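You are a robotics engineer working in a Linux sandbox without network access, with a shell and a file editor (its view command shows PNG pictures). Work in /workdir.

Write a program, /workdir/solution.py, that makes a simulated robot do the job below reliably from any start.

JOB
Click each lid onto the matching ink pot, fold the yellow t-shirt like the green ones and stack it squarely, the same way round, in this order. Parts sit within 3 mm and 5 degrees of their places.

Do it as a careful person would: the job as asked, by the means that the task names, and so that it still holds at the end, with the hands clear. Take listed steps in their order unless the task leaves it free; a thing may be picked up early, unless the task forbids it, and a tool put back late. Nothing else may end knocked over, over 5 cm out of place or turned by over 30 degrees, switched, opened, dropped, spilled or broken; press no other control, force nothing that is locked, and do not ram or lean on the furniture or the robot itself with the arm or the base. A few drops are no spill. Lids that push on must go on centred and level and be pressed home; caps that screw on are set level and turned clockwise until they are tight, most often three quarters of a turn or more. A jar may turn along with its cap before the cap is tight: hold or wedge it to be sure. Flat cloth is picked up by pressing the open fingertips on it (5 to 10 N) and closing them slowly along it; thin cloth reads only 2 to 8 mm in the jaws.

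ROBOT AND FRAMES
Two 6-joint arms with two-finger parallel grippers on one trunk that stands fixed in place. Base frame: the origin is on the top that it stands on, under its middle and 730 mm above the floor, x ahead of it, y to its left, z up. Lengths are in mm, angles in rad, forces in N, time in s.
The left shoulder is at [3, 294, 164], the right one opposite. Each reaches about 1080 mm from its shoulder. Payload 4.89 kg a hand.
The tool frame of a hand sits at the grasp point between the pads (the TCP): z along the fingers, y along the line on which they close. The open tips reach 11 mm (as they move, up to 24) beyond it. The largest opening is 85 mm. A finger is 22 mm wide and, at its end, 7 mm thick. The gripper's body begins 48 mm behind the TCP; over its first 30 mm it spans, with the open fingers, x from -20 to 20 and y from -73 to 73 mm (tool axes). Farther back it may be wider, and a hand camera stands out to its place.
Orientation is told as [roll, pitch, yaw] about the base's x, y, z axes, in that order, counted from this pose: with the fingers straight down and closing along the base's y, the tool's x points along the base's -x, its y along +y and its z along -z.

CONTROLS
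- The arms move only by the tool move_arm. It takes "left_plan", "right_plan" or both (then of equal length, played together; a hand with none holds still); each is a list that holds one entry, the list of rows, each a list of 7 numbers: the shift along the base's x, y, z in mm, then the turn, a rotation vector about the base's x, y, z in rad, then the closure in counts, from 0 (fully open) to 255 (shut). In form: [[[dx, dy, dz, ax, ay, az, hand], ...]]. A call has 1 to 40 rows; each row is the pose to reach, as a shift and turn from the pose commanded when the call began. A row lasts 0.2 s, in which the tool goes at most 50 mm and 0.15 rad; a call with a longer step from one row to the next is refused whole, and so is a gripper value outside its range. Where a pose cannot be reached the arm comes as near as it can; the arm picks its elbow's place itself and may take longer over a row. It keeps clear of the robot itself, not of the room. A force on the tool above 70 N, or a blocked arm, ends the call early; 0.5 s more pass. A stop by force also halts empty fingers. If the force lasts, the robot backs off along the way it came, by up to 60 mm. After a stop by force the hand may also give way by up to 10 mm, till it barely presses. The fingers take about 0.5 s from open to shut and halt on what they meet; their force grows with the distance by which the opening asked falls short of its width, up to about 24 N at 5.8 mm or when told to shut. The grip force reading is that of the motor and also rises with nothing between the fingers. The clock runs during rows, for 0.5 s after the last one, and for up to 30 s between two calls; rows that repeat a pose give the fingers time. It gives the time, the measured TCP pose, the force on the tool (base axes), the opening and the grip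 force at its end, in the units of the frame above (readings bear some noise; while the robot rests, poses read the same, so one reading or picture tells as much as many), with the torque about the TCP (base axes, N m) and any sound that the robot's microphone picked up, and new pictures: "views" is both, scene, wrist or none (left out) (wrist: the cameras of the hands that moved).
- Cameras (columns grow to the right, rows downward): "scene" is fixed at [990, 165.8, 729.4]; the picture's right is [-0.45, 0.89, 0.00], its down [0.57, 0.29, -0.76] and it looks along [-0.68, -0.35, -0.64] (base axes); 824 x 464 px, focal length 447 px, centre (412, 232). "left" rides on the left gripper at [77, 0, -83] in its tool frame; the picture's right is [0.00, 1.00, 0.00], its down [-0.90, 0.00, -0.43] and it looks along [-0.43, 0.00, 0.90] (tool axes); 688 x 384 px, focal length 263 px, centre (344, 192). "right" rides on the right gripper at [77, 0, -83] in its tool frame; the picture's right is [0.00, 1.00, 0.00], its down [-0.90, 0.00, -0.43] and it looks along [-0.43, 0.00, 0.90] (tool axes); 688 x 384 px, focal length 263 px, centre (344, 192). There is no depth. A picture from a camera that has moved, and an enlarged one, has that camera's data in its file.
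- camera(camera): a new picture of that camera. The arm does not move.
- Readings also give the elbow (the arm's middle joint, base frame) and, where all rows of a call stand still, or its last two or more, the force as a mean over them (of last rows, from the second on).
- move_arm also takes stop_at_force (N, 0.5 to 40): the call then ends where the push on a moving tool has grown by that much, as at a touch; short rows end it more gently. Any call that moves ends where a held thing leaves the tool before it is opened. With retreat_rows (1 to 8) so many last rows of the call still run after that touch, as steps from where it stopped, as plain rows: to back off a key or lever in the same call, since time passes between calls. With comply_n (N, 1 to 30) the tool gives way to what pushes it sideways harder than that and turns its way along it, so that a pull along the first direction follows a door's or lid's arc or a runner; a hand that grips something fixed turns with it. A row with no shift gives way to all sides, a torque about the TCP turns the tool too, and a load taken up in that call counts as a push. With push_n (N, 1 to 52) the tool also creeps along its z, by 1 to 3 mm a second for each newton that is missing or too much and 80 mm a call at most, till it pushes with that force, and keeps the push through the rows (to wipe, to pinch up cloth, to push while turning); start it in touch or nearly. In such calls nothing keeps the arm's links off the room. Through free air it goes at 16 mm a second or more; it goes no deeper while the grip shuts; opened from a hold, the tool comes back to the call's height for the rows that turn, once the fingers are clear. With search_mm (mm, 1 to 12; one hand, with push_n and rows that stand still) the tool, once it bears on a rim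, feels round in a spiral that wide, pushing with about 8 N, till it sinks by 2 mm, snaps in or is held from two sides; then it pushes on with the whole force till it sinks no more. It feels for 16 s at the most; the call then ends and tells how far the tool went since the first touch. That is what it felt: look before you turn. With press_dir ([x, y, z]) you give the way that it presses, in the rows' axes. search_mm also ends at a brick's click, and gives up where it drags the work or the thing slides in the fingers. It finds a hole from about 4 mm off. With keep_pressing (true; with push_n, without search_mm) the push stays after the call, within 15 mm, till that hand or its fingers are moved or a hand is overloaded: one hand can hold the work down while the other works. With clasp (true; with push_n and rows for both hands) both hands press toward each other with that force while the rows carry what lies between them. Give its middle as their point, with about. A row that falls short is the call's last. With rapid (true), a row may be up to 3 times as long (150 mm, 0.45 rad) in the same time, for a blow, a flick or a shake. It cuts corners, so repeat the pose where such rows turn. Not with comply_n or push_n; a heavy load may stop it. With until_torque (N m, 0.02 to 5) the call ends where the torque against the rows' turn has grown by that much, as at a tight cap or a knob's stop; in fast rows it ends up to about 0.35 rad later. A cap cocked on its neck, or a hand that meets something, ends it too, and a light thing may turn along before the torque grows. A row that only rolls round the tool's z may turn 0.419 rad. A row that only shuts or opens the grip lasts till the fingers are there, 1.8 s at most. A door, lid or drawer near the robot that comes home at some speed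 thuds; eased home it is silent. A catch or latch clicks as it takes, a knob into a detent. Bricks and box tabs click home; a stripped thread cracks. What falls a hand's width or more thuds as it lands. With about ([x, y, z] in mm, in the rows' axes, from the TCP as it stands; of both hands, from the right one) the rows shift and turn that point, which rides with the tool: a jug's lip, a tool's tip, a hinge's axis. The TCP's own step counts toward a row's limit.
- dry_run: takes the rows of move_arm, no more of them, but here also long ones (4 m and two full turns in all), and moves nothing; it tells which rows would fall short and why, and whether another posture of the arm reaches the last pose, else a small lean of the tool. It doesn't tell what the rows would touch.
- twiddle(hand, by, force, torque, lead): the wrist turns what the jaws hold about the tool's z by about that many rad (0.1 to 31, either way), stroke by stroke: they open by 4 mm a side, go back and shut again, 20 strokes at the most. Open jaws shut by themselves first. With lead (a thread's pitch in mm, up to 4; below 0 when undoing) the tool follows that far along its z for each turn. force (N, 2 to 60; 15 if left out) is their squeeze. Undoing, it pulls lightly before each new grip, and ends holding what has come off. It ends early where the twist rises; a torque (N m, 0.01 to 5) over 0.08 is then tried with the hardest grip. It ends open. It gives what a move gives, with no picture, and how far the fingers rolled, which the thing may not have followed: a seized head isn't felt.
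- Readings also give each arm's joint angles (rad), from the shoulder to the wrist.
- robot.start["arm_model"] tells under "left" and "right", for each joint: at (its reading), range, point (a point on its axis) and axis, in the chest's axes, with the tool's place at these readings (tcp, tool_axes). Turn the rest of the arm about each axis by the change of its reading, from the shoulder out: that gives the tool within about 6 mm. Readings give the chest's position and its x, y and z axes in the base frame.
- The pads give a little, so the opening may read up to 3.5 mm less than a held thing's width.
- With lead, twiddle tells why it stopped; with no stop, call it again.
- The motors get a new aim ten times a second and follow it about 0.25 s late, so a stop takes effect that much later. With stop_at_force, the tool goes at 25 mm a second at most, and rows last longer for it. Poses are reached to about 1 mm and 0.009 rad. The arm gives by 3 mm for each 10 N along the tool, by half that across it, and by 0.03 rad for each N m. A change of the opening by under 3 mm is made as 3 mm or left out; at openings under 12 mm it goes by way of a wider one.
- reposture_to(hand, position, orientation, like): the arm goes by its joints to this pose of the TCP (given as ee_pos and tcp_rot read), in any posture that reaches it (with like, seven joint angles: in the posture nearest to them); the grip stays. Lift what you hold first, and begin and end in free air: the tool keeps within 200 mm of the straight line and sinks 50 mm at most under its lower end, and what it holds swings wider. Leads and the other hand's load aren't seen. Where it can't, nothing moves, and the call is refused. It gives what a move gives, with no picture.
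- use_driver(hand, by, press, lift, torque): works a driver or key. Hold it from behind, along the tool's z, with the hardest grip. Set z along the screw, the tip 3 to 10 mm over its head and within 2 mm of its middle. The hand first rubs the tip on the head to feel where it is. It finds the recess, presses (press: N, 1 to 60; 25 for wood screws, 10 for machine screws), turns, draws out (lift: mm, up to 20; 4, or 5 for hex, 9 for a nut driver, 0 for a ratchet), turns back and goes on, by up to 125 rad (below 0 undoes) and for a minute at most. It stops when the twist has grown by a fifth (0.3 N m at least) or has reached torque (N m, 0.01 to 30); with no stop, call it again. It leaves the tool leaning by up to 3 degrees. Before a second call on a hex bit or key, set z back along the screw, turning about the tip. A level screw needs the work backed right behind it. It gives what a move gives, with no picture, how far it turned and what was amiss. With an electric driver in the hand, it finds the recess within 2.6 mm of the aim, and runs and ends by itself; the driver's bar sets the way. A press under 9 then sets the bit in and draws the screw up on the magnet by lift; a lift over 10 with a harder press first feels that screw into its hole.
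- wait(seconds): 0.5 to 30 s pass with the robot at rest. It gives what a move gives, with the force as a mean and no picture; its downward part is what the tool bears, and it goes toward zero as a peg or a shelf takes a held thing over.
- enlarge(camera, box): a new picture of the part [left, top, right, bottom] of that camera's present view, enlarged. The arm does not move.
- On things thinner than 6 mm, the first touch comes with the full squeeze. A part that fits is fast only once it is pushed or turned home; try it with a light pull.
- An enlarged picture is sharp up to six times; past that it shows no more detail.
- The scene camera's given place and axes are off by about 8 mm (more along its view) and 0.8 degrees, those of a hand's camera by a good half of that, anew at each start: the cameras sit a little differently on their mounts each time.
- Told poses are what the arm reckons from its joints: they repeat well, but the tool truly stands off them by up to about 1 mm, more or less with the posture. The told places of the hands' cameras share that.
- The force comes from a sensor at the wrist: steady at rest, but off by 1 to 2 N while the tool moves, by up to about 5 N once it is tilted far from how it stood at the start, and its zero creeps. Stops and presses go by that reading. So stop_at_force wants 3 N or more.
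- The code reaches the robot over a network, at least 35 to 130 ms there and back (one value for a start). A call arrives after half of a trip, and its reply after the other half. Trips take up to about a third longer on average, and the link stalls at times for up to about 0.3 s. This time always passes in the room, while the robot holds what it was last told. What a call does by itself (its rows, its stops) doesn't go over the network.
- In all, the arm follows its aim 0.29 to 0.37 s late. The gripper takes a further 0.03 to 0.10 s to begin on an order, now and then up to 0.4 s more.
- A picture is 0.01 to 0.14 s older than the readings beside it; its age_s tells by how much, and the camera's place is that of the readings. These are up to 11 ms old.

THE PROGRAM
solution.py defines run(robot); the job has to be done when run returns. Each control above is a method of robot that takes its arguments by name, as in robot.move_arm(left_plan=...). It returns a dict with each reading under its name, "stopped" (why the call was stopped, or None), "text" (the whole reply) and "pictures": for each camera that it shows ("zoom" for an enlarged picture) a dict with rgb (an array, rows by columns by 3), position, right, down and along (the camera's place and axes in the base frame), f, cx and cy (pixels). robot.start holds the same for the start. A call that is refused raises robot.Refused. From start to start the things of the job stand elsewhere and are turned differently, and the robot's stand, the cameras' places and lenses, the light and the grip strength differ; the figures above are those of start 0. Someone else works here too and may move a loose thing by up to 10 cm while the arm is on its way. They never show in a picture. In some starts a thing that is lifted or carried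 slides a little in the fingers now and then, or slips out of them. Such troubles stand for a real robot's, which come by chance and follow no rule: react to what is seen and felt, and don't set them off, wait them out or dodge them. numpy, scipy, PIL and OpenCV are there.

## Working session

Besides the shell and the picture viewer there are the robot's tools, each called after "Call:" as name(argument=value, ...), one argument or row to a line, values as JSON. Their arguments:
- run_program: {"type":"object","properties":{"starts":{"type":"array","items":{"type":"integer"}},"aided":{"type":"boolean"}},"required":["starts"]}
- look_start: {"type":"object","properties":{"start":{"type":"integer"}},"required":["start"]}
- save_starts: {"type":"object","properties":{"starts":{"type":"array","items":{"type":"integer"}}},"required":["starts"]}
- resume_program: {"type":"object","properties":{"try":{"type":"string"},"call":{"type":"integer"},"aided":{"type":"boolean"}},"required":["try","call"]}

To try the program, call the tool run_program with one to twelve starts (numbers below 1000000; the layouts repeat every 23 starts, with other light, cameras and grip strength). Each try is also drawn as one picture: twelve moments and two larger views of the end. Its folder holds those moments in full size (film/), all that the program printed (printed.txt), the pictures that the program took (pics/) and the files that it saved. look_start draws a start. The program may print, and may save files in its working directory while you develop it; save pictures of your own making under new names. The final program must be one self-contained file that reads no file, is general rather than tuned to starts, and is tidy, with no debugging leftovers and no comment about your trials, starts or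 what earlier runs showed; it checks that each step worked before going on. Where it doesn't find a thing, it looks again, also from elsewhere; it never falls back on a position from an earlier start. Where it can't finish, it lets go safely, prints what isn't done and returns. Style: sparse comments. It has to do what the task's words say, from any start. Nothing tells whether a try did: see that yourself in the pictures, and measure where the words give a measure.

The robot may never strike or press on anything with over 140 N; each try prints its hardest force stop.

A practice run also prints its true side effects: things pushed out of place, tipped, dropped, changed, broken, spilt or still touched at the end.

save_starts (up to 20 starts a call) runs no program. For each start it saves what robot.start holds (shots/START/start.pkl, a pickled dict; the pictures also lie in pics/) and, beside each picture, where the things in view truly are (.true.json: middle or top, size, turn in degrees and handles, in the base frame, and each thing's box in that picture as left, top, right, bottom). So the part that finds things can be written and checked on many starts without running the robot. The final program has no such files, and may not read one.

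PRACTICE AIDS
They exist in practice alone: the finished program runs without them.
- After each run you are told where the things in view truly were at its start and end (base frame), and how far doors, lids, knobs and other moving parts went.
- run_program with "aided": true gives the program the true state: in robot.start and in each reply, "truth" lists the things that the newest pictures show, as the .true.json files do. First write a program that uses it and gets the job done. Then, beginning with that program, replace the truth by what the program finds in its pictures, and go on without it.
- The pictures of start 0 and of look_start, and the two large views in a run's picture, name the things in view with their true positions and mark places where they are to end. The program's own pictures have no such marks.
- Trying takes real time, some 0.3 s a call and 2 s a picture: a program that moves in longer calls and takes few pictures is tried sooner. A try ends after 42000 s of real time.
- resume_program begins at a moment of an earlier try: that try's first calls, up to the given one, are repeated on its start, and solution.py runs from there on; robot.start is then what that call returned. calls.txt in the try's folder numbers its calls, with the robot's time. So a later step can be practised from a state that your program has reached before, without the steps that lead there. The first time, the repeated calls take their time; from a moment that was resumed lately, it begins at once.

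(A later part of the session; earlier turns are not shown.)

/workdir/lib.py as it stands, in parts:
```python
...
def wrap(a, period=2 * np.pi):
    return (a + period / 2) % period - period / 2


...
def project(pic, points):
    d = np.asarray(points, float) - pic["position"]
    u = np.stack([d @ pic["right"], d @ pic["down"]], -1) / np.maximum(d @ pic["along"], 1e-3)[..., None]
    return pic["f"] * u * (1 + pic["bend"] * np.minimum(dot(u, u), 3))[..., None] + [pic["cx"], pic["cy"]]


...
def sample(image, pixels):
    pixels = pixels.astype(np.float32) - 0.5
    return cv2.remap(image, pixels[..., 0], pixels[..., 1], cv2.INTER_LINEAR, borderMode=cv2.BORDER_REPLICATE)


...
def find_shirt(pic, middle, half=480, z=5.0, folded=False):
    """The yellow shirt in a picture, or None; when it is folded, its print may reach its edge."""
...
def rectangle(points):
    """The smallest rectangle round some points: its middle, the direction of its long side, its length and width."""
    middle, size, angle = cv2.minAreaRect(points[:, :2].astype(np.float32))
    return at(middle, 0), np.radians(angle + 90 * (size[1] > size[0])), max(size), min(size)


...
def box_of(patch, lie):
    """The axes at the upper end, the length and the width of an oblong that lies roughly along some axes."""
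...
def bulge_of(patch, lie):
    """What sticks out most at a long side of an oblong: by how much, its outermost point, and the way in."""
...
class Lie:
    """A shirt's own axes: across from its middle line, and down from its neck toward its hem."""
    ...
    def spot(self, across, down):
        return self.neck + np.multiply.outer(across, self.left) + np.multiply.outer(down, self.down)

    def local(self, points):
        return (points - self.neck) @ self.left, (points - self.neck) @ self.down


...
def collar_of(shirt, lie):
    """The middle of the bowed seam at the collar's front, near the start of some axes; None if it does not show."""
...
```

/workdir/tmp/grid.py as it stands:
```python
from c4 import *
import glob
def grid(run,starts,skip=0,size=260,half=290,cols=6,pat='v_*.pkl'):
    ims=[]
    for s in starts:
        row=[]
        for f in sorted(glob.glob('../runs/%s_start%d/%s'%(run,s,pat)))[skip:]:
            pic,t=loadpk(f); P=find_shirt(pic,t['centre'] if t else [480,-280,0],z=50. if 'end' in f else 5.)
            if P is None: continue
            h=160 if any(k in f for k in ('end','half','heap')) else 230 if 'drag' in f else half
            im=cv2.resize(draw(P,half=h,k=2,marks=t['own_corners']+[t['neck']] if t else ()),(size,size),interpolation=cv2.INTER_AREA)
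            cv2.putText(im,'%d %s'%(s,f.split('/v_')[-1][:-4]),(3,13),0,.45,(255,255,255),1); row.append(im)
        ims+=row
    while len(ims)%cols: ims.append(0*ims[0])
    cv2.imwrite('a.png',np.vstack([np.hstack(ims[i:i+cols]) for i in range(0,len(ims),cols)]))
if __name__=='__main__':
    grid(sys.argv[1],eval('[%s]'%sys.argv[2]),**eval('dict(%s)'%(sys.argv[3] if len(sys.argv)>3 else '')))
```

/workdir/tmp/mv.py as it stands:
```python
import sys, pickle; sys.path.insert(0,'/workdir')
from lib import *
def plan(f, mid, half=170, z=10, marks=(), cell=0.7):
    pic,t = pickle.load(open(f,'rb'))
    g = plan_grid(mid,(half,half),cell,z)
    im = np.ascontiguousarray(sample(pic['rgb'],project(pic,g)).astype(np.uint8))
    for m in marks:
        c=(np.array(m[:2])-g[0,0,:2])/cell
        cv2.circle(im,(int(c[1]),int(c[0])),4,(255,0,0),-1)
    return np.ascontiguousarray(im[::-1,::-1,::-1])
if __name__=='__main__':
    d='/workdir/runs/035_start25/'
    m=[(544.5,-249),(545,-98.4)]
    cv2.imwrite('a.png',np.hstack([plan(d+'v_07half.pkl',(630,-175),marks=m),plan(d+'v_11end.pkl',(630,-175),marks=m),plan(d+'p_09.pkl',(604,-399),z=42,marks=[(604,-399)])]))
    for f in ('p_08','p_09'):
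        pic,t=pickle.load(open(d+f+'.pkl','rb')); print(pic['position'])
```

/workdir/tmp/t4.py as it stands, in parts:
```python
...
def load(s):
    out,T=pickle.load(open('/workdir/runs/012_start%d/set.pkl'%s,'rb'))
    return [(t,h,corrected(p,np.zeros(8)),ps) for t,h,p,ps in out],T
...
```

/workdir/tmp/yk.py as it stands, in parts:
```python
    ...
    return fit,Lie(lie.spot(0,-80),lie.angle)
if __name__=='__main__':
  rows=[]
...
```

Call:
run_program(
  starts=[204,205,206,207,208,209,210,211,212,213,214,215],
)

```text
start 204: the program ran to its end; ended at 590 s after 228 calls; force stops 0; side effects: none; picture: runs/053_start204/film.png
truly, at the start (base frame, mm): ink pot strip middle [368.0, 100.0, 21.0], turned -78.0 degrees; green pot lid middle [415.0, 198.0, 11.0], turned 77.0 degrees; blue pot lid middle [532.0, 72.0, 11.0], turned -92.0 degrees; red pot lid middle [354.0, 212.0, 11.0], turned 77.0 degrees; purple pot lid middle [538.0, 169.0, 11.0], turned 77.0 degrees; black pot lid middle [592.0, 151.0, 11.0], turned -76.0 degrees; yellow t-shirt middle [197.0, -632.0, 33.0], its own corners (two of the hem, then the upper outer ends) [[157.0, -602.0, 1.0], [218.0, -625.0, 1.0], [283.0, -642.0, 1.0], [124.0, -648.0, 1.0]], the middle of its top edge [239.0, -642.0, 40.0], 19% lying open; folded green t-shirt middle [513.0, -621.0, 31.0], turned 87.0 degrees; inking mat middle [467.0, 143.0, 3.0], turned 77.0 degrees; folded green t-shirt middle [515.0, -621.0, 10.0], turned 85.0 degrees
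truly, at the end (base frame, mm): ink pot strip middle [370.0, 98.0, 21.0], turned -83.0 degrees; green pot lid middle [267.0, 87.0, 33.0], turned 71.0 degrees; blue pot lid middle [318.0, 92.0, 33.0], turned -100.0 degrees; red pot lid middle [370.0, 98.0, 33.0], turned 68.0 degrees; purple pot lid middle [422.0, 104.0, 33.0], turned 68.0 degrees; black pot lid middle [473.0, 110.0, 33.0], turned -85.0 degrees; yellow t-shirt middle [518.0, -614.0, 54.0], its own corners (two of the hem, then the upper outer ends) [[407.0, -680.0, 56.0], [474.0, -501.0, 38.0], [487.0, -614.0, 51.0], [478.0, -591.0, 54.0]], the middle of its top edge [399.0, -636.0, 41.0], 31% lying open; folded green t-shirt middle [519.0, -611.0, 31.0], turned 90.0 degrees; folded green t-shirt middle [519.0, -609.0, 10.0], turned 87.0 degrees
Done.

start 205: the program ran to its end; ended at 650 s after 246 calls; force stops 0; side effects: none; picture: runs/053_start205/film.png
truly, at the start (base frame, mm): ink pot strip middle [577.0, 72.0, 21.0], turned -107.0 degrees; green pot lid middle [454.0, 165.0, 10.0], turned 73.0 degrees; blue pot lid middle [766.0, 206.0, 11.0], turned 75.0 degrees; red pot lid middle [493.0, 220.0, 11.0], turned 93.0 degrees; purple pot lid middle [681.0, 169.0, 11.0], turned -56.0 degrees; black pot lid middle [614.0, 186.0, 11.0], turned 91.0 degrees; yellow t-shirt middle [360.0, -625.0, 33.0], its own corners (two of the hem, then the upper outer ends) [[310.0, -618.0, 1.0], [375.0, -609.0, 1.0], [440.0, -592.0, 1.0], [304.0, -675.0, 1.0]], the middle of its top edge [402.0, -614.0, 40.0], 19% lying open; inking mat middle [614.0, 144.0, 3.0], turned 91.0 degrees; folded green t-shirt middle [670.0, -615.0, 31.0], turned 88.0 degrees; folded green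 t-shirt middle [672.0, -616.0, 10.0], turned 86.0 degrees
truly, at the end (base frame, mm): ink pot strip middle [580.0, 63.0, 21.0], turned -103.0 degrees; green pot lid middle [479.0, 84.0, 35.0], turned 55.0 degrees; blue pot lid middle [530.0, 73.0, 34.0], turned 26.0 degrees; red pot lid middle [580.0, 61.0, 33.0], turned -13.0 degrees; purple pot lid middle [631.0, 49.0, 31.0], turned -57.0 degrees; black pot lid middle [682.0, 38.0, 30.0], turned 92.0 degrees; yellow t-shirt middle [664.0, -607.0, 54.0], its own corners (two of the hem, then the upper outer ends) [[560.0, -676.0, 43.0], [602.0, -528.0, 49.0], [607.0, -616.0, 53.0], [631.0, -569.0, 55.0]], the middle of its top edge [546.0, -609.0, 43.0], 30% lying open; folded green t-shirt middle [660.0, -608.0, 31.0], turned 87.0 degrees; folded green t-shirt middle [659.0, -606.0, 10.0], turned 85.0 degrees
Done.

start 206: the program ran to its end; ended at 659 s after 256 calls; force stops 0; side effects: none; picture: runs/053_start206/film.png
truly, at the start (base frame, mm): ink pot strip middle [675.0, 71.0, 21.0], turned 94.0 degrees; green pot lid middle [470.0, 73.0, 10.0], turned -93.0 degrees; blue pot lid middle [753.0, 210.0, 10.0], turned 44.0 degrees; red pot lid middle [537.0, 198.0, 11.0], turned -166.0 degrees; purple pot lid middle [680.0, 164.0, 11.0], turned -64.0 degrees; black pot lid middle [487.0, 135.0, 11.0], turned 73.0 degrees; yellow t-shirt middle [357.0, -609.0, 33.0], its own corners (two of the hem, then the upper outer ends) [[319.0, -577.0, 1.0], [378.0, -603.0, 1.0], [442.0, -623.0, 1.0], [283.0, -621.0, 1.0]], the middle of its top edge [398.0, -621.0, 40.0], 19% lying open; inking mat middle [623.0, 132.0, 3.0], turned 89.0 degrees; folded green t-shirt middle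 [671.0, -604.0, 31.0], turned 95.0 degrees
truly, at the end (base frame, mm): ink pot strip middle [677.0, 72.0, 21.0], turned 93.0 degrees; green pot lid middle [781.0, 78.0, 33.0], turned -105.0 degrees; blue pot lid middle [729.0, 75.0, 33.0], turned 37.0 degrees; red pot lid middle [677.0, 72.0, 33.0], turned -163.0 degrees; purple pot lid middle [625.0, 69.0, 33.0], turned -61.0 degrees; black pot lid middle [573.0, 66.0, 33.0], turned 80.0 degrees; yellow t-shirt middle [666.0, -601.0, 55.0], its own corners (two of the hem, then the upper outer ends) [[563.0, -661.0, 57.0], [597.0, -497.0, 47.0], [649.0, -611.0, 59.0], [640.0, -568.0, 57.0]], the middle of its top edge [549.0, -611.0, 43.0], 30% lying open; folded green t-shirt middle [661.0, -600.0, 31.0], turned 91.0 degrees; folded green t-shirt middle [658.0, -600.0, 10.0], turned 89.0 degrees
Done.

start 207: the program ran to its end; ended at 548 s after 215 calls; force stops 0; side effects: none; picture: runs/053_start207/film.png
truly, at the start (base frame, mm): ink pot strip middle [421.0, 100.0, 21.0], turned 91.0 degrees; green pot lid middle [356.0, 183.0, 11.0], turned 91.0 degrees; blue pot lid middle [542.0, 163.0, 11.0], turned 146.0 degrees; red pot lid middle [255.0, 172.0, 9.0], turned 127.0 degrees; purple pot lid middle [482.0, 186.0, 11.0], turned 91.0 degrees; black pot lid middle [419.0, 184.0, 11.0], turned 91.0 degrees; yellow t-shirt middle [176.0, -604.0, 33.0], its own corners (two of the hem, then the upper outer ends) [[132.0, -580.0, 1.0], [196.0, -594.0, 1.0], [263.0, -602.0, 1.0], [106.0, -630.0, 1.0]], the middle of its top edge [219.0, -609.0, 40.0], 18% lying open; folded green t-shirt middle [463.0, -613.0, 31.0], turned 87.0 degrees; folded green t-shirt middle [464.0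, -613.0, 10.0], turned 84.0 degrees; inking mat middle [420.0, 142.0, 3.0], turned 91.0 degrees
truly, at the end (base frame, mm): ink pot strip middle [423.0, 102.0, 21.0], turned 91.0 degrees; green pot lid middle [527.0, 105.0, 33.0], turned 93.0 degrees; blue pot lid middle [475.0, 104.0, 33.0], turned 117.0 degrees; red pot lid middle [423.0, 102.0, 33.0], turned 131.0 degrees; purple pot lid middle [371.0, 101.0, 33.0], turned 93.0 degrees; black pot lid middle [319.0, 100.0, 33.0], turned 92.0 degrees; yellow t-shirt middle [466.0, -601.0, 53.0], its own corners (two of the hem, then the upper outer ends) [[358.0, -676.0, 52.0], [385.0, -553.0, 52.0], [416.0, -641.0, 53.0], [425.0, -529.0, 54.0]], the middle of its top edge [355.0, -597.0, 43.0], 27% lying open; folded green t-shirt middle [467.0, -603.0, 31.0], turned 88.0 degrees; folded green t-shirt middle [467.0, -603.0, 10.0], turned 87.0 degrees
Done.

start 208: the program ran to its end; ended at 760 s after 293 calls; force stops 0; side effects: none; picture: runs/053_start208/film.png
truly, at the start (base frame, mm): ink pot strip middle [530.0, 91.0, 21.0], turned 93.0 degrees; green pot lid middle [462.0, 211.0, 10.0], turned -52.0 degrees; blue pot lid middle [652.0, 180.0, 11.0], turned 93.0 degrees; red pot lid middle [373.0, 165.0, 11.0], turned -83.0 degrees; purple pot lid middle [589.0, 178.0, 11.0], turned 93.0 degrees; black pot lid middle [531.0, 165.0, 11.0], turned 26.0 degrees; yellow t-shirt middle [280.0, -581.0, 33.0], its own corners (two of the hem, then the upper outer ends) [[230.0, -579.0, 1.0], [294.0, -563.0, 1.0], [357.0, -540.0, 1.0], [229.0, -636.0, 1.0]], the middle of its top edge [321.0, -566.0, 40.0], 19% lying open; inking mat middle [528.0, 133.0, 3.0], turned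 93.0 degrees; folded green t-shirt middle [564.0, -623.0, 31.0], turned 83.0 degrees; folded green t-shirt middle [566.0, -620.0, 10.0], turned 81.0 degrees
truly, at the end (base frame, mm): ink pot strip middle [533.0, 92.0, 21.0], turned 93.0 degrees; green pot lid middle [637.0, 97.0, 33.0], turned -155.0 degrees; blue pot lid middle [585.0, 95.0, 33.0], turned 17.0 degrees; red pot lid middle [533.0, 92.0, 33.0], turned -79.0 degrees; purple pot lid middle [481.0, 90.0, 33.0], turned 96.0 degrees; black pot lid middle [429.0, 87.0, 33.0], turned 28.0 degrees; yellow t-shirt middle [569.0, -609.0, 55.0], its own corners (two of the hem, then the upper outer ends) [[463.0, -632.0, 52.0], [506.0, -535.0, 48.0], [523.0, -626.0, 60.0], [533.0, -568.0, 55.0]], the middle of its top edge [452.0, -597.0, 42.0], 29% lying open; folded green t-shirt middle [564.0, -611.0, 31.0], turned 84.0 degrees; folded green t-shirt middle [565.0, -608.0, 10.0], turned 83.0 degrees
Done.

start 209: the program ran to its end; ended at 565 s after 208 calls; force stops 0; side effects: none; picture: runs/053_start209/film.png
truly, at the start (base frame, mm): ink pot strip middle [571.0, 111.0, 21.0], turned 107.0 degrees; green pot lid middle [486.0, 173.0, 11.0], turned 107.0 degrees; blue pot lid middle [697.0, 220.0, 11.0], turned -17.0 degrees; red pot lid middle [426.0, 154.0, 11.0], turned 107.0 degrees; purple pot lid middle [607.0, 210.0, 11.0], turned 107.0 degrees; black pot lid middle [547.0, 191.0, 11.0], turned 107.0 degrees; yellow t-shirt middle [323.0, -590.0, 33.0], its own corners (two of the hem, then the upper outer ends) [[276.0, -573.0, 1.0], [342.0, -577.0, 1.0], [409.0, -574.0, 1.0], [258.0, -628.0, 1.0]], the middle of its top edge [367.0, -587.0, 39.0],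 18% lying open; inking mat middle [559.0, 151.0, 3.0], turned 107.0 degrees; folded green t-shirt middle [611.0, -579.0, 31.0], turned 93.0 degrees
truly, at the end (base frame, mm): ink pot strip middle [576.0, 113.0, 21.0], turned 107.0 degrees; green pot lid middle [675.0, 144.0, 33.0], turned 109.0 degrees; blue pot lid middle [625.0, 128.0, 33.0], turned -16.0 degrees; red pot lid middle [576.0, 113.0, 33.0], turned 109.0 degrees; purple pot lid middle [526.0, 98.0, 33.0], turned 109.0 degrees; black pot lid middle [476.0, 82.0, 33.0], turned 110.0 degrees; yellow t-shirt middle [621.0, -570.0, 55.0], its own corners (two of the hem, then the upper outer ends) [[550.0, -651.0, 57.0], [546.0, -503.0, 53.0], [589.0, -602.0, 60.0], [586.0, -547.0, 46.0]], the middle of its top edge [502.0, -564.0, 42.0], 29% lying open; folded green t-shirt middle [616.0, -570.0, 31.0], turned 93.0 degrees; folded green t-shirt middle [614.0, -573.0, 10.0], turned 91.0 degrees
Done.

start 210: the program ran to its end; ended at 654 s after 234 calls; force stops 0; side effects: none; picture: runs/053_start210/film.png
truly, at the start (base frame, mm): ink pot strip middle [255.0, 85.0, 21.0], turned -92.0 degrees; green pot lid middle [324.0, 193.0, 11.0], turned -7.0 degrees; blue pot lid middle [394.0, 186.0, 11.0], turned -46.0 degrees; red pot lid middle [262.0, 172.0, 11.0], turned -152.0 degrees; purple pot lid middle [448.0, 97.0, 11.0], turned 8.0 degrees; black pot lid middle [528.0, 94.0, 11.0], turned 163.0 degrees; yellow t-shirt middle [169.0, -639.0, 33.0], its own corners (two of the hem, then the upper outer ends) [[120.0, -630.0, 1.0], [185.0, -624.0, 1.0], [251.0, -610.0, 1.0], [110.0, -686.0, 1.0]], the middle of its top edge [211.0, -630.0, 39.0], 18% lying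 open; folded green t-shirt middle [481.0, -642.0, 31.0], turned 92.0 degrees; folded green t-shirt middle [482.0, -646.0, 10.0], turned 89.0 degrees; inking mat middle [412.0, 135.0, 3.0], turned 89.0 degrees
truly, at the end (base frame, mm): ink pot strip middle [261.0, 89.0, 21.0], turned -90.0 degrees; green pot lid middle [157.0, 89.0, 33.0], turned -11.0 degrees; blue pot lid middle [209.0, 89.0, 33.0], turned -48.0 degrees; red pot lid middle [261.0, 89.0, 33.0], turned -154.0 degrees; purple pot lid middle [313.0, 89.0, 33.0], turned 7.0 degrees; black pot lid middle [365.0, 90.0, 33.0], turned 164.0 degrees; yellow t-shirt middle [485.0, -624.0, 58.0], its own corners (two of the hem, then the upper outer ends) [[377.0, -679.0, 43.0], [427.0, -537.0, 42.0], [445.0, -654.0, 63.0], [453.0, -598.0, 55.0]], the middle of its top edge [365.0, -625.0, 41.0], 28% lying open; folded green t-shirt middle [480.0, -629.0, 31.0], turned 93.0 degrees; folded green t-shirt middle [478.0, -632.0, 10.0], turned 91.0 degrees
Done.

start 211: the program ran to its end; ended at 560 s after 231 calls; force stops 0; side effects: none; picture: runs/053_start211/film.png
truly, at the start (base frame, mm): ink pot strip middle [607.0, 89.0, 21.0], turned 90.0 degrees; green pot lid middle [546.0, 150.0, 11.0], turned 177.0 degrees; blue pot lid middle [763.0, 192.0, 10.0], turned -157.0 degrees; red pot lid middle [488.0, 190.0, 11.0], turned 165.0 degrees; purple pot lid middle [662.0, 162.0, 11.0], turned -152.0 degrees; black pot lid middle [606.0, 173.0, 11.0], turned 90.0 degrees; yellow t-shirt middle [362.0, -603.0, 33.0], its own corners (two of the hem, then the upper outer ends) [[317.0, -581.0, 1.0], [382.0, -592.0, 1.0], [449.0, -597.0, 1.0], [293.0, -633.0, 1.0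]], the middle of its top edge [406.0, -605.0, 39.0], 18% lying open; inking mat middle [607.0, 131.0, 3.0], turned 90.0 degrees; folded green t-shirt middle [671.0, -627.0, 31.0], turned 94.0 degrees; folded green t-shirt middle [670.0, -633.0, 10.0], turned 91.0 degrees
truly, at the end (base frame, mm): ink pot strip middle [609.0, 91.0, 21.0], turned 90.0 degrees; green pot lid middle [713.0, 91.0, 33.0], turned -123.0 degrees; blue pot lid middle [661.0, 91.0, 33.0], turned -170.0 degrees; red pot lid middle [609.0, 91.0, 33.0], turned 165.0 degrees; purple pot lid middle [557.0, 91.0, 33.0], turned 144.0 degrees; black pot lid middle [505.0, 91.0, 33.0], turned 90.0 degrees; yellow t-shirt middle [662.0, -626.0, 54.0], its own corners (two of the hem, then the upper outer ends) [[590.0, -743.0, 6.0], [597.0, -536.0, 43.0], [628.0, -637.0, 58.0], [604.0, -604.0, 45.0]], the middle of its top edge [543.0, -621.0, 36.0], 31% lying open; folded green t-shirt middle [661.0, -623.0, 31.0], turned 93.0 degrees; folded green t-shirt middle [656.0, -625.0, 10.0], turned 91.0 degrees
Done.

start 212: the program ran to its end; ended at 609 s after 250 calls; force stops 0; side effects: none; picture: runs/053_start212/film.png
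truly, at the start (base frame, mm): ink pot strip middle [185.0, 65.0, 21.0], turned 101.0 degrees; green pot lid middle [116.0, 165.0, 11.0], turned 132.0 degrees; blue pot lid middle [282.0, 303.0, 11.0], turned -77.0 degrees; red pot lid middle [25.0, 129.0, 9.0], turned 70.0 degrees; purple pot lid middle [204.0, 292.0, 11.0], turned 81.0 degrees; black pot lid middle [162.0, 207.0, 11.0], turned 132.0 degrees; yellow t-shirt middle [544.0, -538.0, 33.0], its own corners (two of the hem, then the upper outer ends) [[512.0, -576.0, 1.0], [538.0, -516.0, 1.0], [558.0, -452.0, 1.0], [557.0, -612.0, 1.0]], the middle of its top edge [557.0, -496.0, 40.0], 18% lying open; folded green t-shirt middle [735.0, -295.0, 31.0], turned 135.0 degrees; folded green t-shirt middle [738.0, -296.0, 10.0], turned 132.0 degrees
truly, at the end (base frame, mm): ink pot strip middle [190.0, 62.0, 20.0], turned 101.0 degrees; green pot lid middle [293.0, 80.0, 29.0], turned 145.0 degrees; blue pot lid middle [242.0, 71.0, 31.0], turned -81.0 degrees; red pot lid middle [191.0, 61.0, 33.0], turned 84.0 degrees; purple pot lid middle [140.0, 51.0, 34.0], turned 155.0 degrees; black pot lid middle [89.0, 42.0, 36.0], turned 126.0 degrees; yellow t-shirt middle [737.0, -282.0, 54.0], its own corners (two of the hem, then the upper outer ends) [[700.0, -380.0, 48.0], [650.0, -306.0, 49.0], [737.0, -317.0, 58.0], [704.0, -256.0, 57.0]], the middle of its top edge [665.0, -375.0, 43.0], 27% lying open; folded green t-shirt middle [731.0, -288.0, 31.0], turned 134.0 degrees; folded green t-shirt middle [732.0, -287.0, 10.0], turned 133.0 degrees
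Done.

start 213: the program ran to its end; ended at 631 s after 238 calls; force stops 0; side effects: none; picture: runs/053_start213/film.png
truly, at the start (base frame, mm): ink pot strip middle [613.0, 102.0, 21.0], turned 84.0 degrees; green pot lid middle [559.0, 192.0, 11.0], turned 84.0 degrees; blue pot lid middle [741.0, 210.0, 10.0], turned -19.0 degrees; red pot lid middle [496.0, 199.0, 11.0], turned 84.0 degrees; purple pot lid middle [684.0, 179.0, 11.0], turned 84.0 degrees; black pot lid middle [621.0, 186.0, 11.0], turned 84.0 degrees; yellow t-shirt middle [360.0, -648.0, 33.0], its own corners (two of the hem, then the upper outer ends) [[311.0, -636.0, 1.0], [377.0, -634.0, 1.0], [443.0, -624.0, 1.0], [298.0, -691.0, 1.0]], the middle of its top edge [403.0, -642.0, 40.0], 18% lying open; inking mat middle [617.0, 144.0, 3.0], turned 84.0 degrees; folded green t-shirt middle [663.0, -622.0, 31.0], turned 97.0 degrees; folded green t-shirt middle [663.0, -630.0, 10.0], turned 94.0 degrees
truly, at the end (base frame, mm): ink pot strip middle [616.0, 103.0, 21.0], turned 84.0 degrees; green pot lid middle [719.0, 92.0, 33.0], turned 78.0 degrees; blue pot lid middle [668.0, 97.0, 33.0], turned -115.0 degrees; red pot lid middle [616.0, 103.0, 33.0], turned 77.0 degrees; purple pot lid middle [564.0, 108.0, 33.0], turned 93.0 degrees; black pot lid middle [512.0, 114.0, 33.0], turned 77.0 degrees; yellow t-shirt middle [658.0, -614.0, 53.0], its own corners (two of the hem, then the upper outer ends) [[575.0, -702.0, 47.0], [579.0, -554.0, 49.0], [640.0, -635.0, 50.0], [616.0, -589.0, 48.0]], the middle of its top edge [536.0, -622.0, 34.0], 32% lying open; folded green t-shirt middle [655.0, -617.0, 31.0], turned 96.0 degrees; folded green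 t-shirt middle [649.0, -621.0, 10.0], turned 94.0 degrees
Done.

start 214: the program ran to its end; ended at 583 s after 231 calls; force stops 0; side effects: none; picture: runs/053_start214/film.png
truly, at the start (base frame, mm): ink pot strip middle [579.0, 74.0, 21.0], turned 100.0 degrees; green pot lid middle [502.0, 146.0, 11.0], turned 100.0 degrees; blue pot lid middle [716.0, 180.0, 11.0], turned 130.0 degrees; red pot lid middle [418.0, 107.0, 11.0], turned -110.0 degrees; purple pot lid middle [626.0, 168.0, 11.0], turned 100.0 degrees; black pot lid middle [552.0, 173.0, 11.0], turned 104.0 degrees; yellow t-shirt middle [336.0, -602.0, 33.0], its own corners (two of the hem, then the upper outer ends) [[294.0, -575.0, 1.0], [357.0, -594.0, 1.0], [423.0, -605.0, 1.0], [264.0, -624.0, 1.0]], the middle of its top edge [379.0, -609.0, 39.0], 18% lying open; inking mat middle [572.0, 116.0, 3.0], turned 100.0 degrees; folded green t-shirt middle [613.0, -605.0, 31.0], turned 89.0 degrees; folded green t-shirt middle [615.0, -607.0, 10.0], turned 87.0 degrees
truly, at the end (base frame, mm): ink pot strip middle [583.0, 81.0, 21.0], turned 100.0 degrees; green pot lid middle [686.0, 100.0, 33.0], turned 94.0 degrees; blue pot lid middle [634.0, 91.0, 33.0], turned 126.0 degrees; red pot lid middle [583.0, 81.0, 33.0], turned -114.0 degrees; purple pot lid middle [532.0, 72.0, 33.0], turned 96.0 degrees; black pot lid middle [481.0, 63.0, 33.0], turned 100.0 degrees; yellow t-shirt middle [611.0, -599.0, 54.0], its own corners (two of the hem, then the upper outer ends) [[500.0, -657.0, 57.0], [541.0, -518.0, 50.0], [593.0, -620.0, 50.0], [573.0, -566.0, 57.0]], the middle of its top edge [496.0, -601.0, 43.0], 29% lying open; folded green t-shirt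 middle [603.0, -602.0, 31.0], turned 89.0 degrees; folded green t-shirt middle [600.0, -599.0, 10.0], turned 86.0 degrees
Done.

start 215: the program ran to its end; ended at 645 s after 252 calls; force stops 0; side effects: none; picture: runs/053_start215/film.png
truly, at the start (base frame, mm): ink pot strip middle [618.0, 74.0, 21.0], turned 94.0 degrees; green pot lid middle [551.0, 194.0, 10.0], turned -86.0 degrees; blue pot lid middle [731.0, 201.0, 11.0], turned 19.0 degrees; red pot lid middle [499.0, 133.0, 11.0], turned 46.0 degrees; purple pot lid middle [685.0, 139.0, 11.0], turned -173.0 degrees; black pot lid middle [612.0, 158.0, 11.0], turned 94.0 degrees; yellow t-shirt middle [408.0, -661.0, 33.0], its own corners (two of the hem, then the upper outer ends) [[362.0, -642.0, 1.0], [427.0, -649.0, 1.0], [494.0, -649.0, 1.0], [341.0, -695.0, 1.0]], the middle of its top edge [452.0, -661.0, 39.0], 19% lying open; inking mat middle [615.0, 116.0, 3.0], turned 94.0 degrees; folded green t-shirt middle [663.0, -575.0, 31.0], turned 92.0 degrees; folded green t-shirt middle [664.0, -580.0, 10.0], turned 90.0 degrees
truly, at the end (base frame, mm): ink pot strip middle [620.0, 74.0, 21.0], turned 94.0 degrees; green pot lid middle [723.0, 81.0, 33.0], turned -172.0 degrees; blue pot lid middle [672.0, 77.0, 33.0], turned -82.0 degrees; red pot lid middle [620.0, 74.0, 33.0], turned 35.0 degrees; purple pot lid middle [568.0, 71.0, 33.0], turned 131.0 degrees; black pot lid middle [516.0, 67.0, 33.0], turned 98.0 degrees; yellow t-shirt middle [660.0, -572.0, 55.0], its own corners (two of the hem, then the upper outer ends) [[557.0, -642.0, 53.0], [582.0, -495.0, 51.0], [632.0, -592.0, 58.0], [612.0, -537.0, 57.0]], the middle of its top edge [554.0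, -577.0, 43.0], 28% lying open; folded green t-shirt middle [653.0, -571.0, 31.0], turned 92.0 degrees; folded green t-shirt middle [650.0, -574.0, 10.0], turned 91.0 degrees
Done.
```

```bash
cd /workdir && cp solution.py old/solution_053.py && ls runs/053_start211 runs/053_start211/film; ls runs/053_start211/pics | tail -8; tail -22 runs/053_start211/calls.txt | cut -c1-150; cat tmp/en.py tmp/mf.py; cat runs/053_start211/pics/$(ls runs/053_start211/pics | grep json | tail -1)
```

```text
runs/053_start211:
calls.txt
film
film.png
pics
printed.txt
solution.py

runs/053_start211/film:
00_0s.png
01_24s.png
02_56s.png
03_81s.png
04_103s.png
05_138s.png
06_166s.png
07_203s.png
08_280s.png
09_360s.png
10_474s.png
11_560s.png
229_right.json
229_right.png
245_right.json
245_right.png
255_right.json
255_right.png
272_right.json
272_right.png
210 487.2 s move_arm
211 494.2 s move_arm
212 501.9 s move_arm
213 507.8 s move_arm
214 509.9 s move_arm
215 512.7 s move_arm
216 512.7 s camera
217 522.5 s move_arm
218 529.0 s move_arm
219 529.1 s dry_run
220 534.4 s move_arm
221 535.8 s move_arm
222 539.1 s move_arm
223 541.0 s move_arm
224 544.5 s move_arm
225 544.5 s dry_run
226 549.8 s move_arm
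227 551.3 s move_arm
228 553.3 s move_arm
229 555.4 s move_arm
230 559.8 s move_arm
231 559.8 s camera
# en.py RUN tag : last picture with this tag for every start, with the pile's outline
from mv import *
import glob,re
run,tag=sys.argv[1:3]; H=int(sys.argv[3]) if len(sys.argv)>3 else 250; which=int(sys.argv[4]) if len(sys.argv)>4 else -1
ims=[]
for d in sorted(glob.glob('../runs/%s_start*'%run),key=lambda d:int(d.split('start')[-1])):
    fs=sorted(glob.glob(d+'/v_*%s.pkl'%tag))
    if not fs: continue
    f=fs[which]; pic,t=pickle.load(open(f,'rb')); z=58 if tag in('end','home') else 10
    c=t[0]['centre'] if t else find_shirt(pic,pic['position'],z=z).middle
    half=160 if tag in('end','half','home') else 250
    im=plan(f,c[:2],half=half,z=z,cell=2*half/H)[:H,:H].copy()
    cv2.putText(im,'%s n%d z%d'%(d.split('start')[-1],len(fs),t[0]['top_z'] if t else 0),(3,13),0,.45,(255,255,255),1); ims.append(im)
cols=1500//H; ims+=[0*ims[0]]*(-len(ims)%cols)
cv2.imwrite('a.png',np.vstack([np.hstack(ims[i:i+cols]) for i in range(0,len(ims),cols)]))
# mf.py RUN [index] : neatness of lays against the true pile
from grid import *
import re
which=int(sys.argv[2]) if len(sys.argv)>2 else 0
for d in sorted(glob.glob('../runs/%s_start*'%sys.argv[1]),key=lambda d:int(d.split('start')[-1])):
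    fs=sorted(glob.glob(d+'/v_*end.pkl'))
    if not fs: continue
    pic,t=loadpk(fs[which]); P=find_shirt(pic,t['centre'],z=57.,folded=True)
    l=[l for l in open(d+'/log.txt') if 'truth laid' in l][which]
    g=eval(l[l.index('[(['):]); tp=Lie(g[0][0],np.radians(g[0][1]))
    lie,L,W=box_of(P,tp)
    a,dn=tp.local(P.outline*[1,1,0]); c=collar_of(P,lie)
    mid=tp.local(lie.spot(0,L/2))
    print('%4s'%d.split('start')[-1],'edges',np.round([-a.min()-94.5,a.max()-94.5,-dn.min()-114.5,dn.max()-114.5]).astype(int),'box %.0f x %.0f'%(W,L),'ang %+.1f'%np.degrees(wrap(lie.angle-tp.angle)),'mid %+.0f %+.0f'%mid,'true %+.0f %+.0f'%tp.local(at(t['centre'],0)),'out %.0f'%(np.abs(lie.local(P.outline)[0]).max()-W/2),'collar',c is not None and round(lie.local(c)[0]),'top',t['top_z'])
{"position": [665.8, -627.7, 456.6], "right": [-0.8666, -0.499, -0.0042], "down": [-0.4939, 0.8566, 0.1489], "along": [-0.0708, 0.1311, -0.9888], "f": 263.2, "cx": 344.0, "cy": 192.0, "age_s": 0.052}
```

View /workdir/runs/053_start211/film.png

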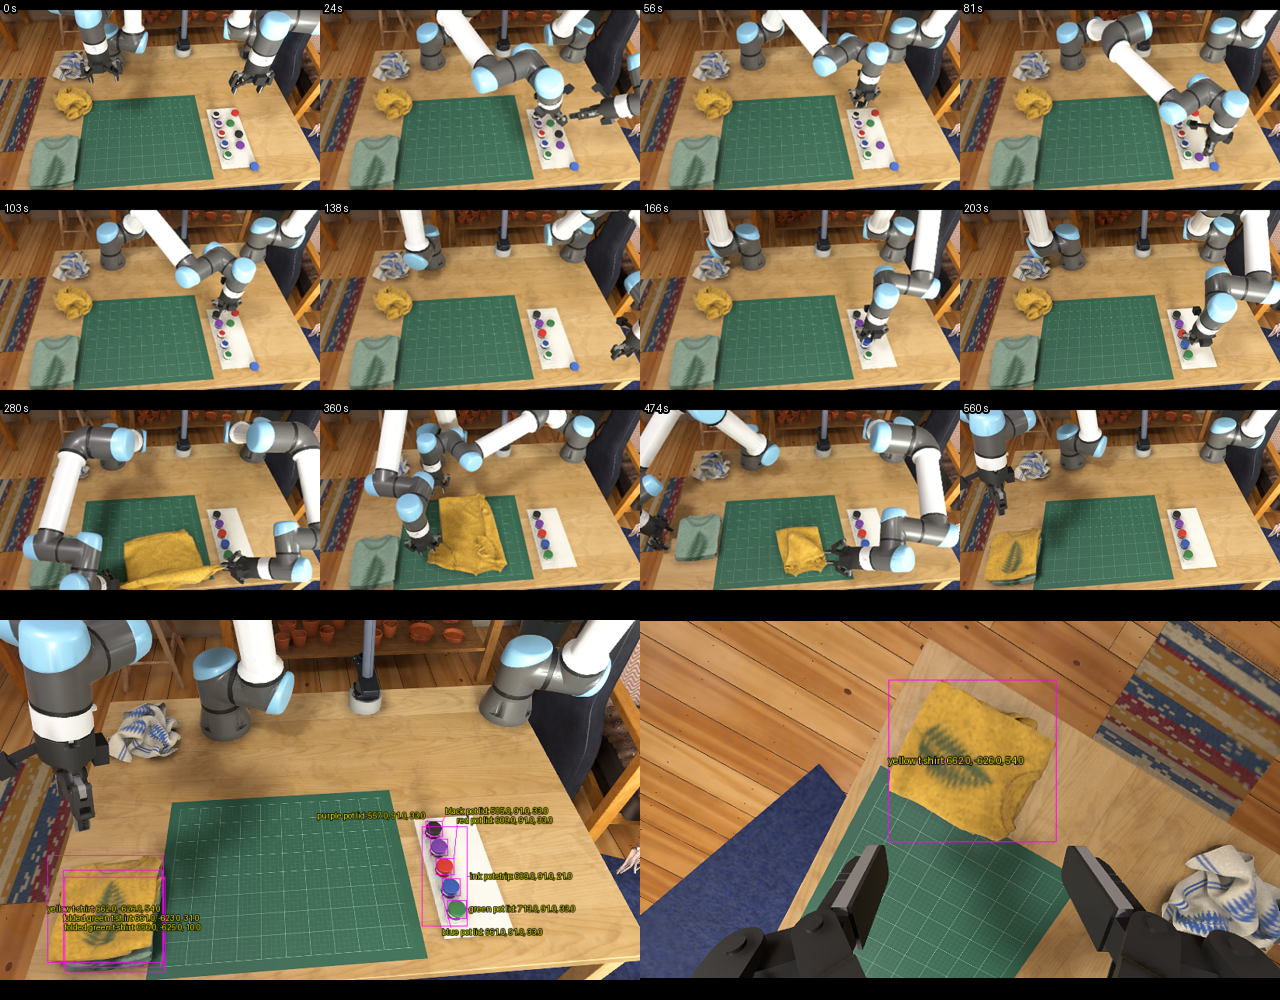

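```bash
cd /workdir/tmp && cat > un.py <<'E'
# un.py RUN : end pictures of unaided tries, measured against ends_RUN.txt (start px py yaw hem0 xyz hem1 xyz)
import sys, glob, json, os
sys.path.insert(0, '..')
import lib
from lib import *
lib.say = lambda *a: None
def loadpic(f):
    j = json.load(open(f[:-4] + '.json'))
    return {**{k: np.array(v) if isinstance(v, list) else v for k, v in j.items()}, 'rgb': cv2.imread(f)[..., ::-1].copy(), 'bend': 0.0}
if __name__ == '__main__':
    run = sys.argv[1]; H = 370; ims = []
    T = {int(l.split()[0]): np.array(l.split()[1:], float) for l in open('ends_%s.txt' % run)}
    for s, t in T.items():
        f = sorted(glob.glob('../runs/%s_start%d/pics/*.png' % (run, s)))[-1]
        pic = loadpic(f); tp = Lie(t[:2], np.radians(t[2] - 90))
        P = find_shirt(pic, t[:2], z=57., folded=True)
        lie, L, W = box_of(P, tp); a, dn = tp.local(P.outline * [1, 1, 0]); c = collar_of(P, lie)
        hems = t[3:9].reshape(2, 3)
        print(s, os.path.basename(f), 'edges', np.round([-a.min() - 94.5, a.max() - 94.5, -dn.min() - 114.5, dn.max() - 114.5]).astype(int), 'box %.0f x %.0f' % (W, L), 'ang %+.1f' % np.degrees(wrap(lie.angle - tp.angle)),
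              'out %.0f/%.0f' % (np.abs(lie.local(P.outline)[0]).max() - W / 2, bulge_of(P, lie)[0]), 'collar', c is not None and round(lie.local(c)[0]), 'hems', np.round(tp.local(hems)[0]), hems[:, 2])
        v, u = np.mgrid[-160:160:H * 1j, -160:160:H * 1j]
        im = sample(pic['rgb'], project(pic, tp.spot(u, v) + 55 * Z))[..., ::-1].copy()
        k = H / 320; cv2.rectangle(im, (int(H / 2 - 94 * k), int(H / 2 - 114 * k)), (int(H / 2 + 94 * k), int(H / 2 + 114 * k)), (255, 0, 255), 1)
        cv2.putText(im, str(s), (3, 15), 0, .5, (255, 255, 255), 1); ims.append(im)
    ims += [0 * ims[0]] * (-len(ims) % 4)
    cv2.imwrite('a.png', np.vstack([np.hstack(ims[i:i + 4]) for i in range(0, len(ims), 4)]))
E
cat > ends_053.txt <<'E'
204 519 -611 90 407 -680 56 474 -501 38
205 660 -608 87 560 -676 43 602 -528 49
206 661 -600 91 563 -661 57 597 -497 47
207 467 -603 88 358 -676 52 385 -553 52
208 564 -611 84 463 -632 52 506 -535 48
209 616 -570 93 550 -651 57 546 -503 53
210 480 -629 93 377 -679 43 427 -537 42
211 661 -623 93 590 -743 6 597 -536 43
212 731 -288 134 700 -380 48 650 -306 49
213 655 -617 96 575 -702 47 579 -554 49
214 603 -602 89 500 -657 57 541 -518 50
215 653 -571 92 557 -642 53 582 -495 51
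E
python un.py 053; ls ../runs/053_start211/pics | grep png | tr '\n' ' '
```

```text
204 270_right.png edges [16 10 12 -2] box 205 x 227 ang +0.0 out 5/10 collar -24 hems [-69. 110.] [56. 38.]
205 289_right.png edges [3 1 0 0] box 189 x 222 ang -2.3 out 4/9 collar -10 hems [-73.  77.] [43. 49.]
206 298_right.png edges [ 5  4 -3  0] box 191 x 220 ang -3.5 out 2/7 collar -12 hems [-59. 104.] [57. 47.]
207 255_right.png edges [ 0  5 -2  0] box 178 x 224 ang -0.6 out 8/12 collar 2 hems [-77.  47.] [52. 52.]
208 340_right.png edges [ 7  3 -1  5] box 194 x 230 ang -5.5 out 2/6 collar -8 hems [-31.  70.] [52. 48.]
209 250_right.png edges [8 7 4 9] box 191 x 234 ang -2.5 out 6/11 collar 10 hems [-77.  71.] [57. 53.]
210 277_right.png edges [-5  8 -8  9] box 182 x 219 ang -3.0 out 3/6 collar -2 hems [-45.  95.] [43. 42.]
211 272_right.png edges [ 20  -2   9 -15] box 195 x 220 ang +1.4 out 7/10 collar 14 hems [-116.   90.] [ 6. 43.]
212 292_right.png edges [ 3 -4  3  1] box 176 x 233 ang +1.0 out 6/10 collar -16 hems [-45.  43.] [48. 49.]
213 280_right.png edges [ 6  9 -1 -4] box 196 x 220 ang -0.3 out 4/6 collar 6 hems [-76.  71.] [47. 49.]
214 272_right.png edges [ 0  6  5 -7] box 192 x 221 ang -0.0 out 2/5 collar -4 hems [-57.  83.] [57. 50.]
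215 297_right.png edges [ 7  5 -2 -4] box 192 x 218 ang -3.8 out 8/11 collar -10 hems [-68.  78.] [53. 51.]
000_left.png 000_right.png 000_scene.png 002_left.png 005_left.png 007_left.png 010_left.png 013_left.png 016_right.png 018_right.png 021_right.png 024_right.png 026_zoom.png 030_zoom.png 035_zoom.png 047_zoom.png 051_zoom.png 054_zoom.png 055_right.png 056_zoom.png 059_zoom.png 062_zoom.png 067_zoom.png 080_zoom.png 083_zoom.png 088_zoom.png 103_zoom.png 106_zoom.png 108_zoom.png 110_zoom.png 115_zoom.png 119_zoom.png 131_zoom.png 134_zoom.png 139_zoom.png 149_scene.png 151_left.png 153_right.png 156_right.png 165_right.png 178_right.png 180_right.png 190_right.png 202_right.png 215_right.png 227_right.png 229_right.png 245_right.png 255_right.png 272_right.png 
```

View /workdir/tmp/a.png

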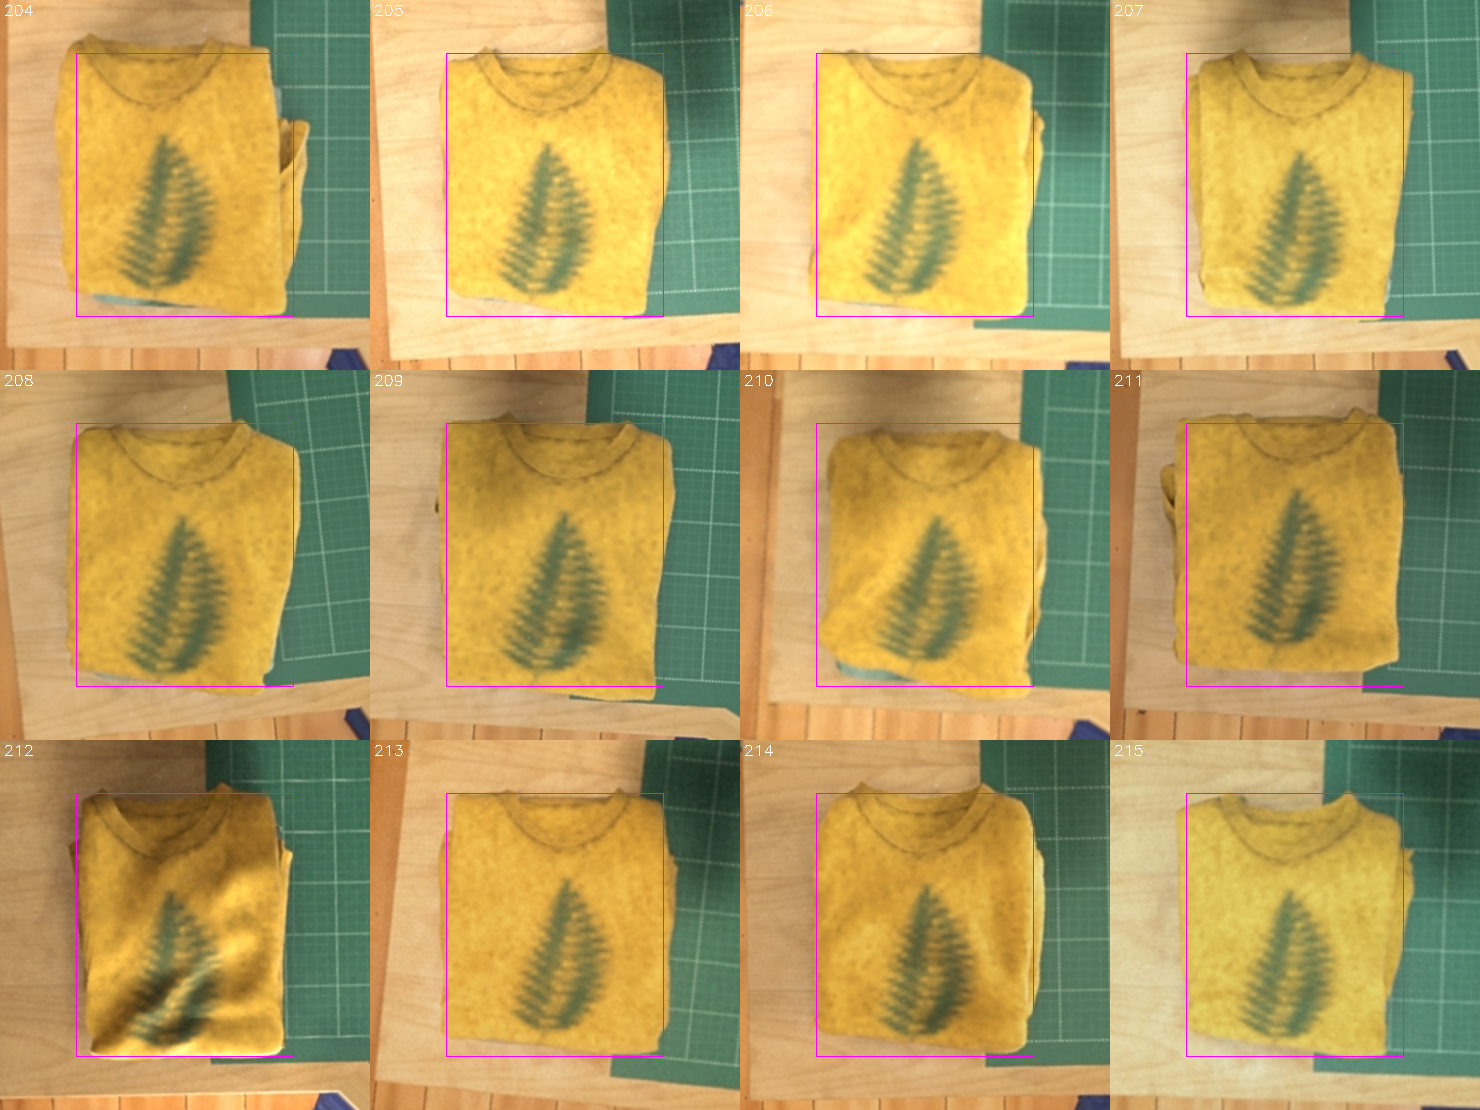

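```bash
cd /workdir/tmp && python - <<'E'
import glob,pickle,json
import numpy as np
for run in ('044','045','052'):
  for d in sorted(glob.glob('../runs/%s_start*'%run)):
    fs=sorted(glob.glob(d+'/v_*home.pkl')+glob.glob(d+'/v_*end.pkl'))
    if not fs: continue
    o=[]
    for f in sorted(glob.glob(d+'/v_*half.pkl'))[-1:]+fs:
        pic,t=pickle.load(open(f,'rb')); t=t and t[0]
        o.append(t and t['size'])
    print(d[-3:],o)
print(t)
j=json.load(open(sorted(glob.glob('../shots/3/*.true.json')+glob.glob('../shots/3/*/*.true.json'))[-1]))
for x in (j if isinstance(j,list) else j.get('things',j)):
    if 'green t' in str(x): print(x)
E
```

```text
Traceback (most recent call last):
  File "<stdin>", line 10, in <module>
KeyError: 'size'
```

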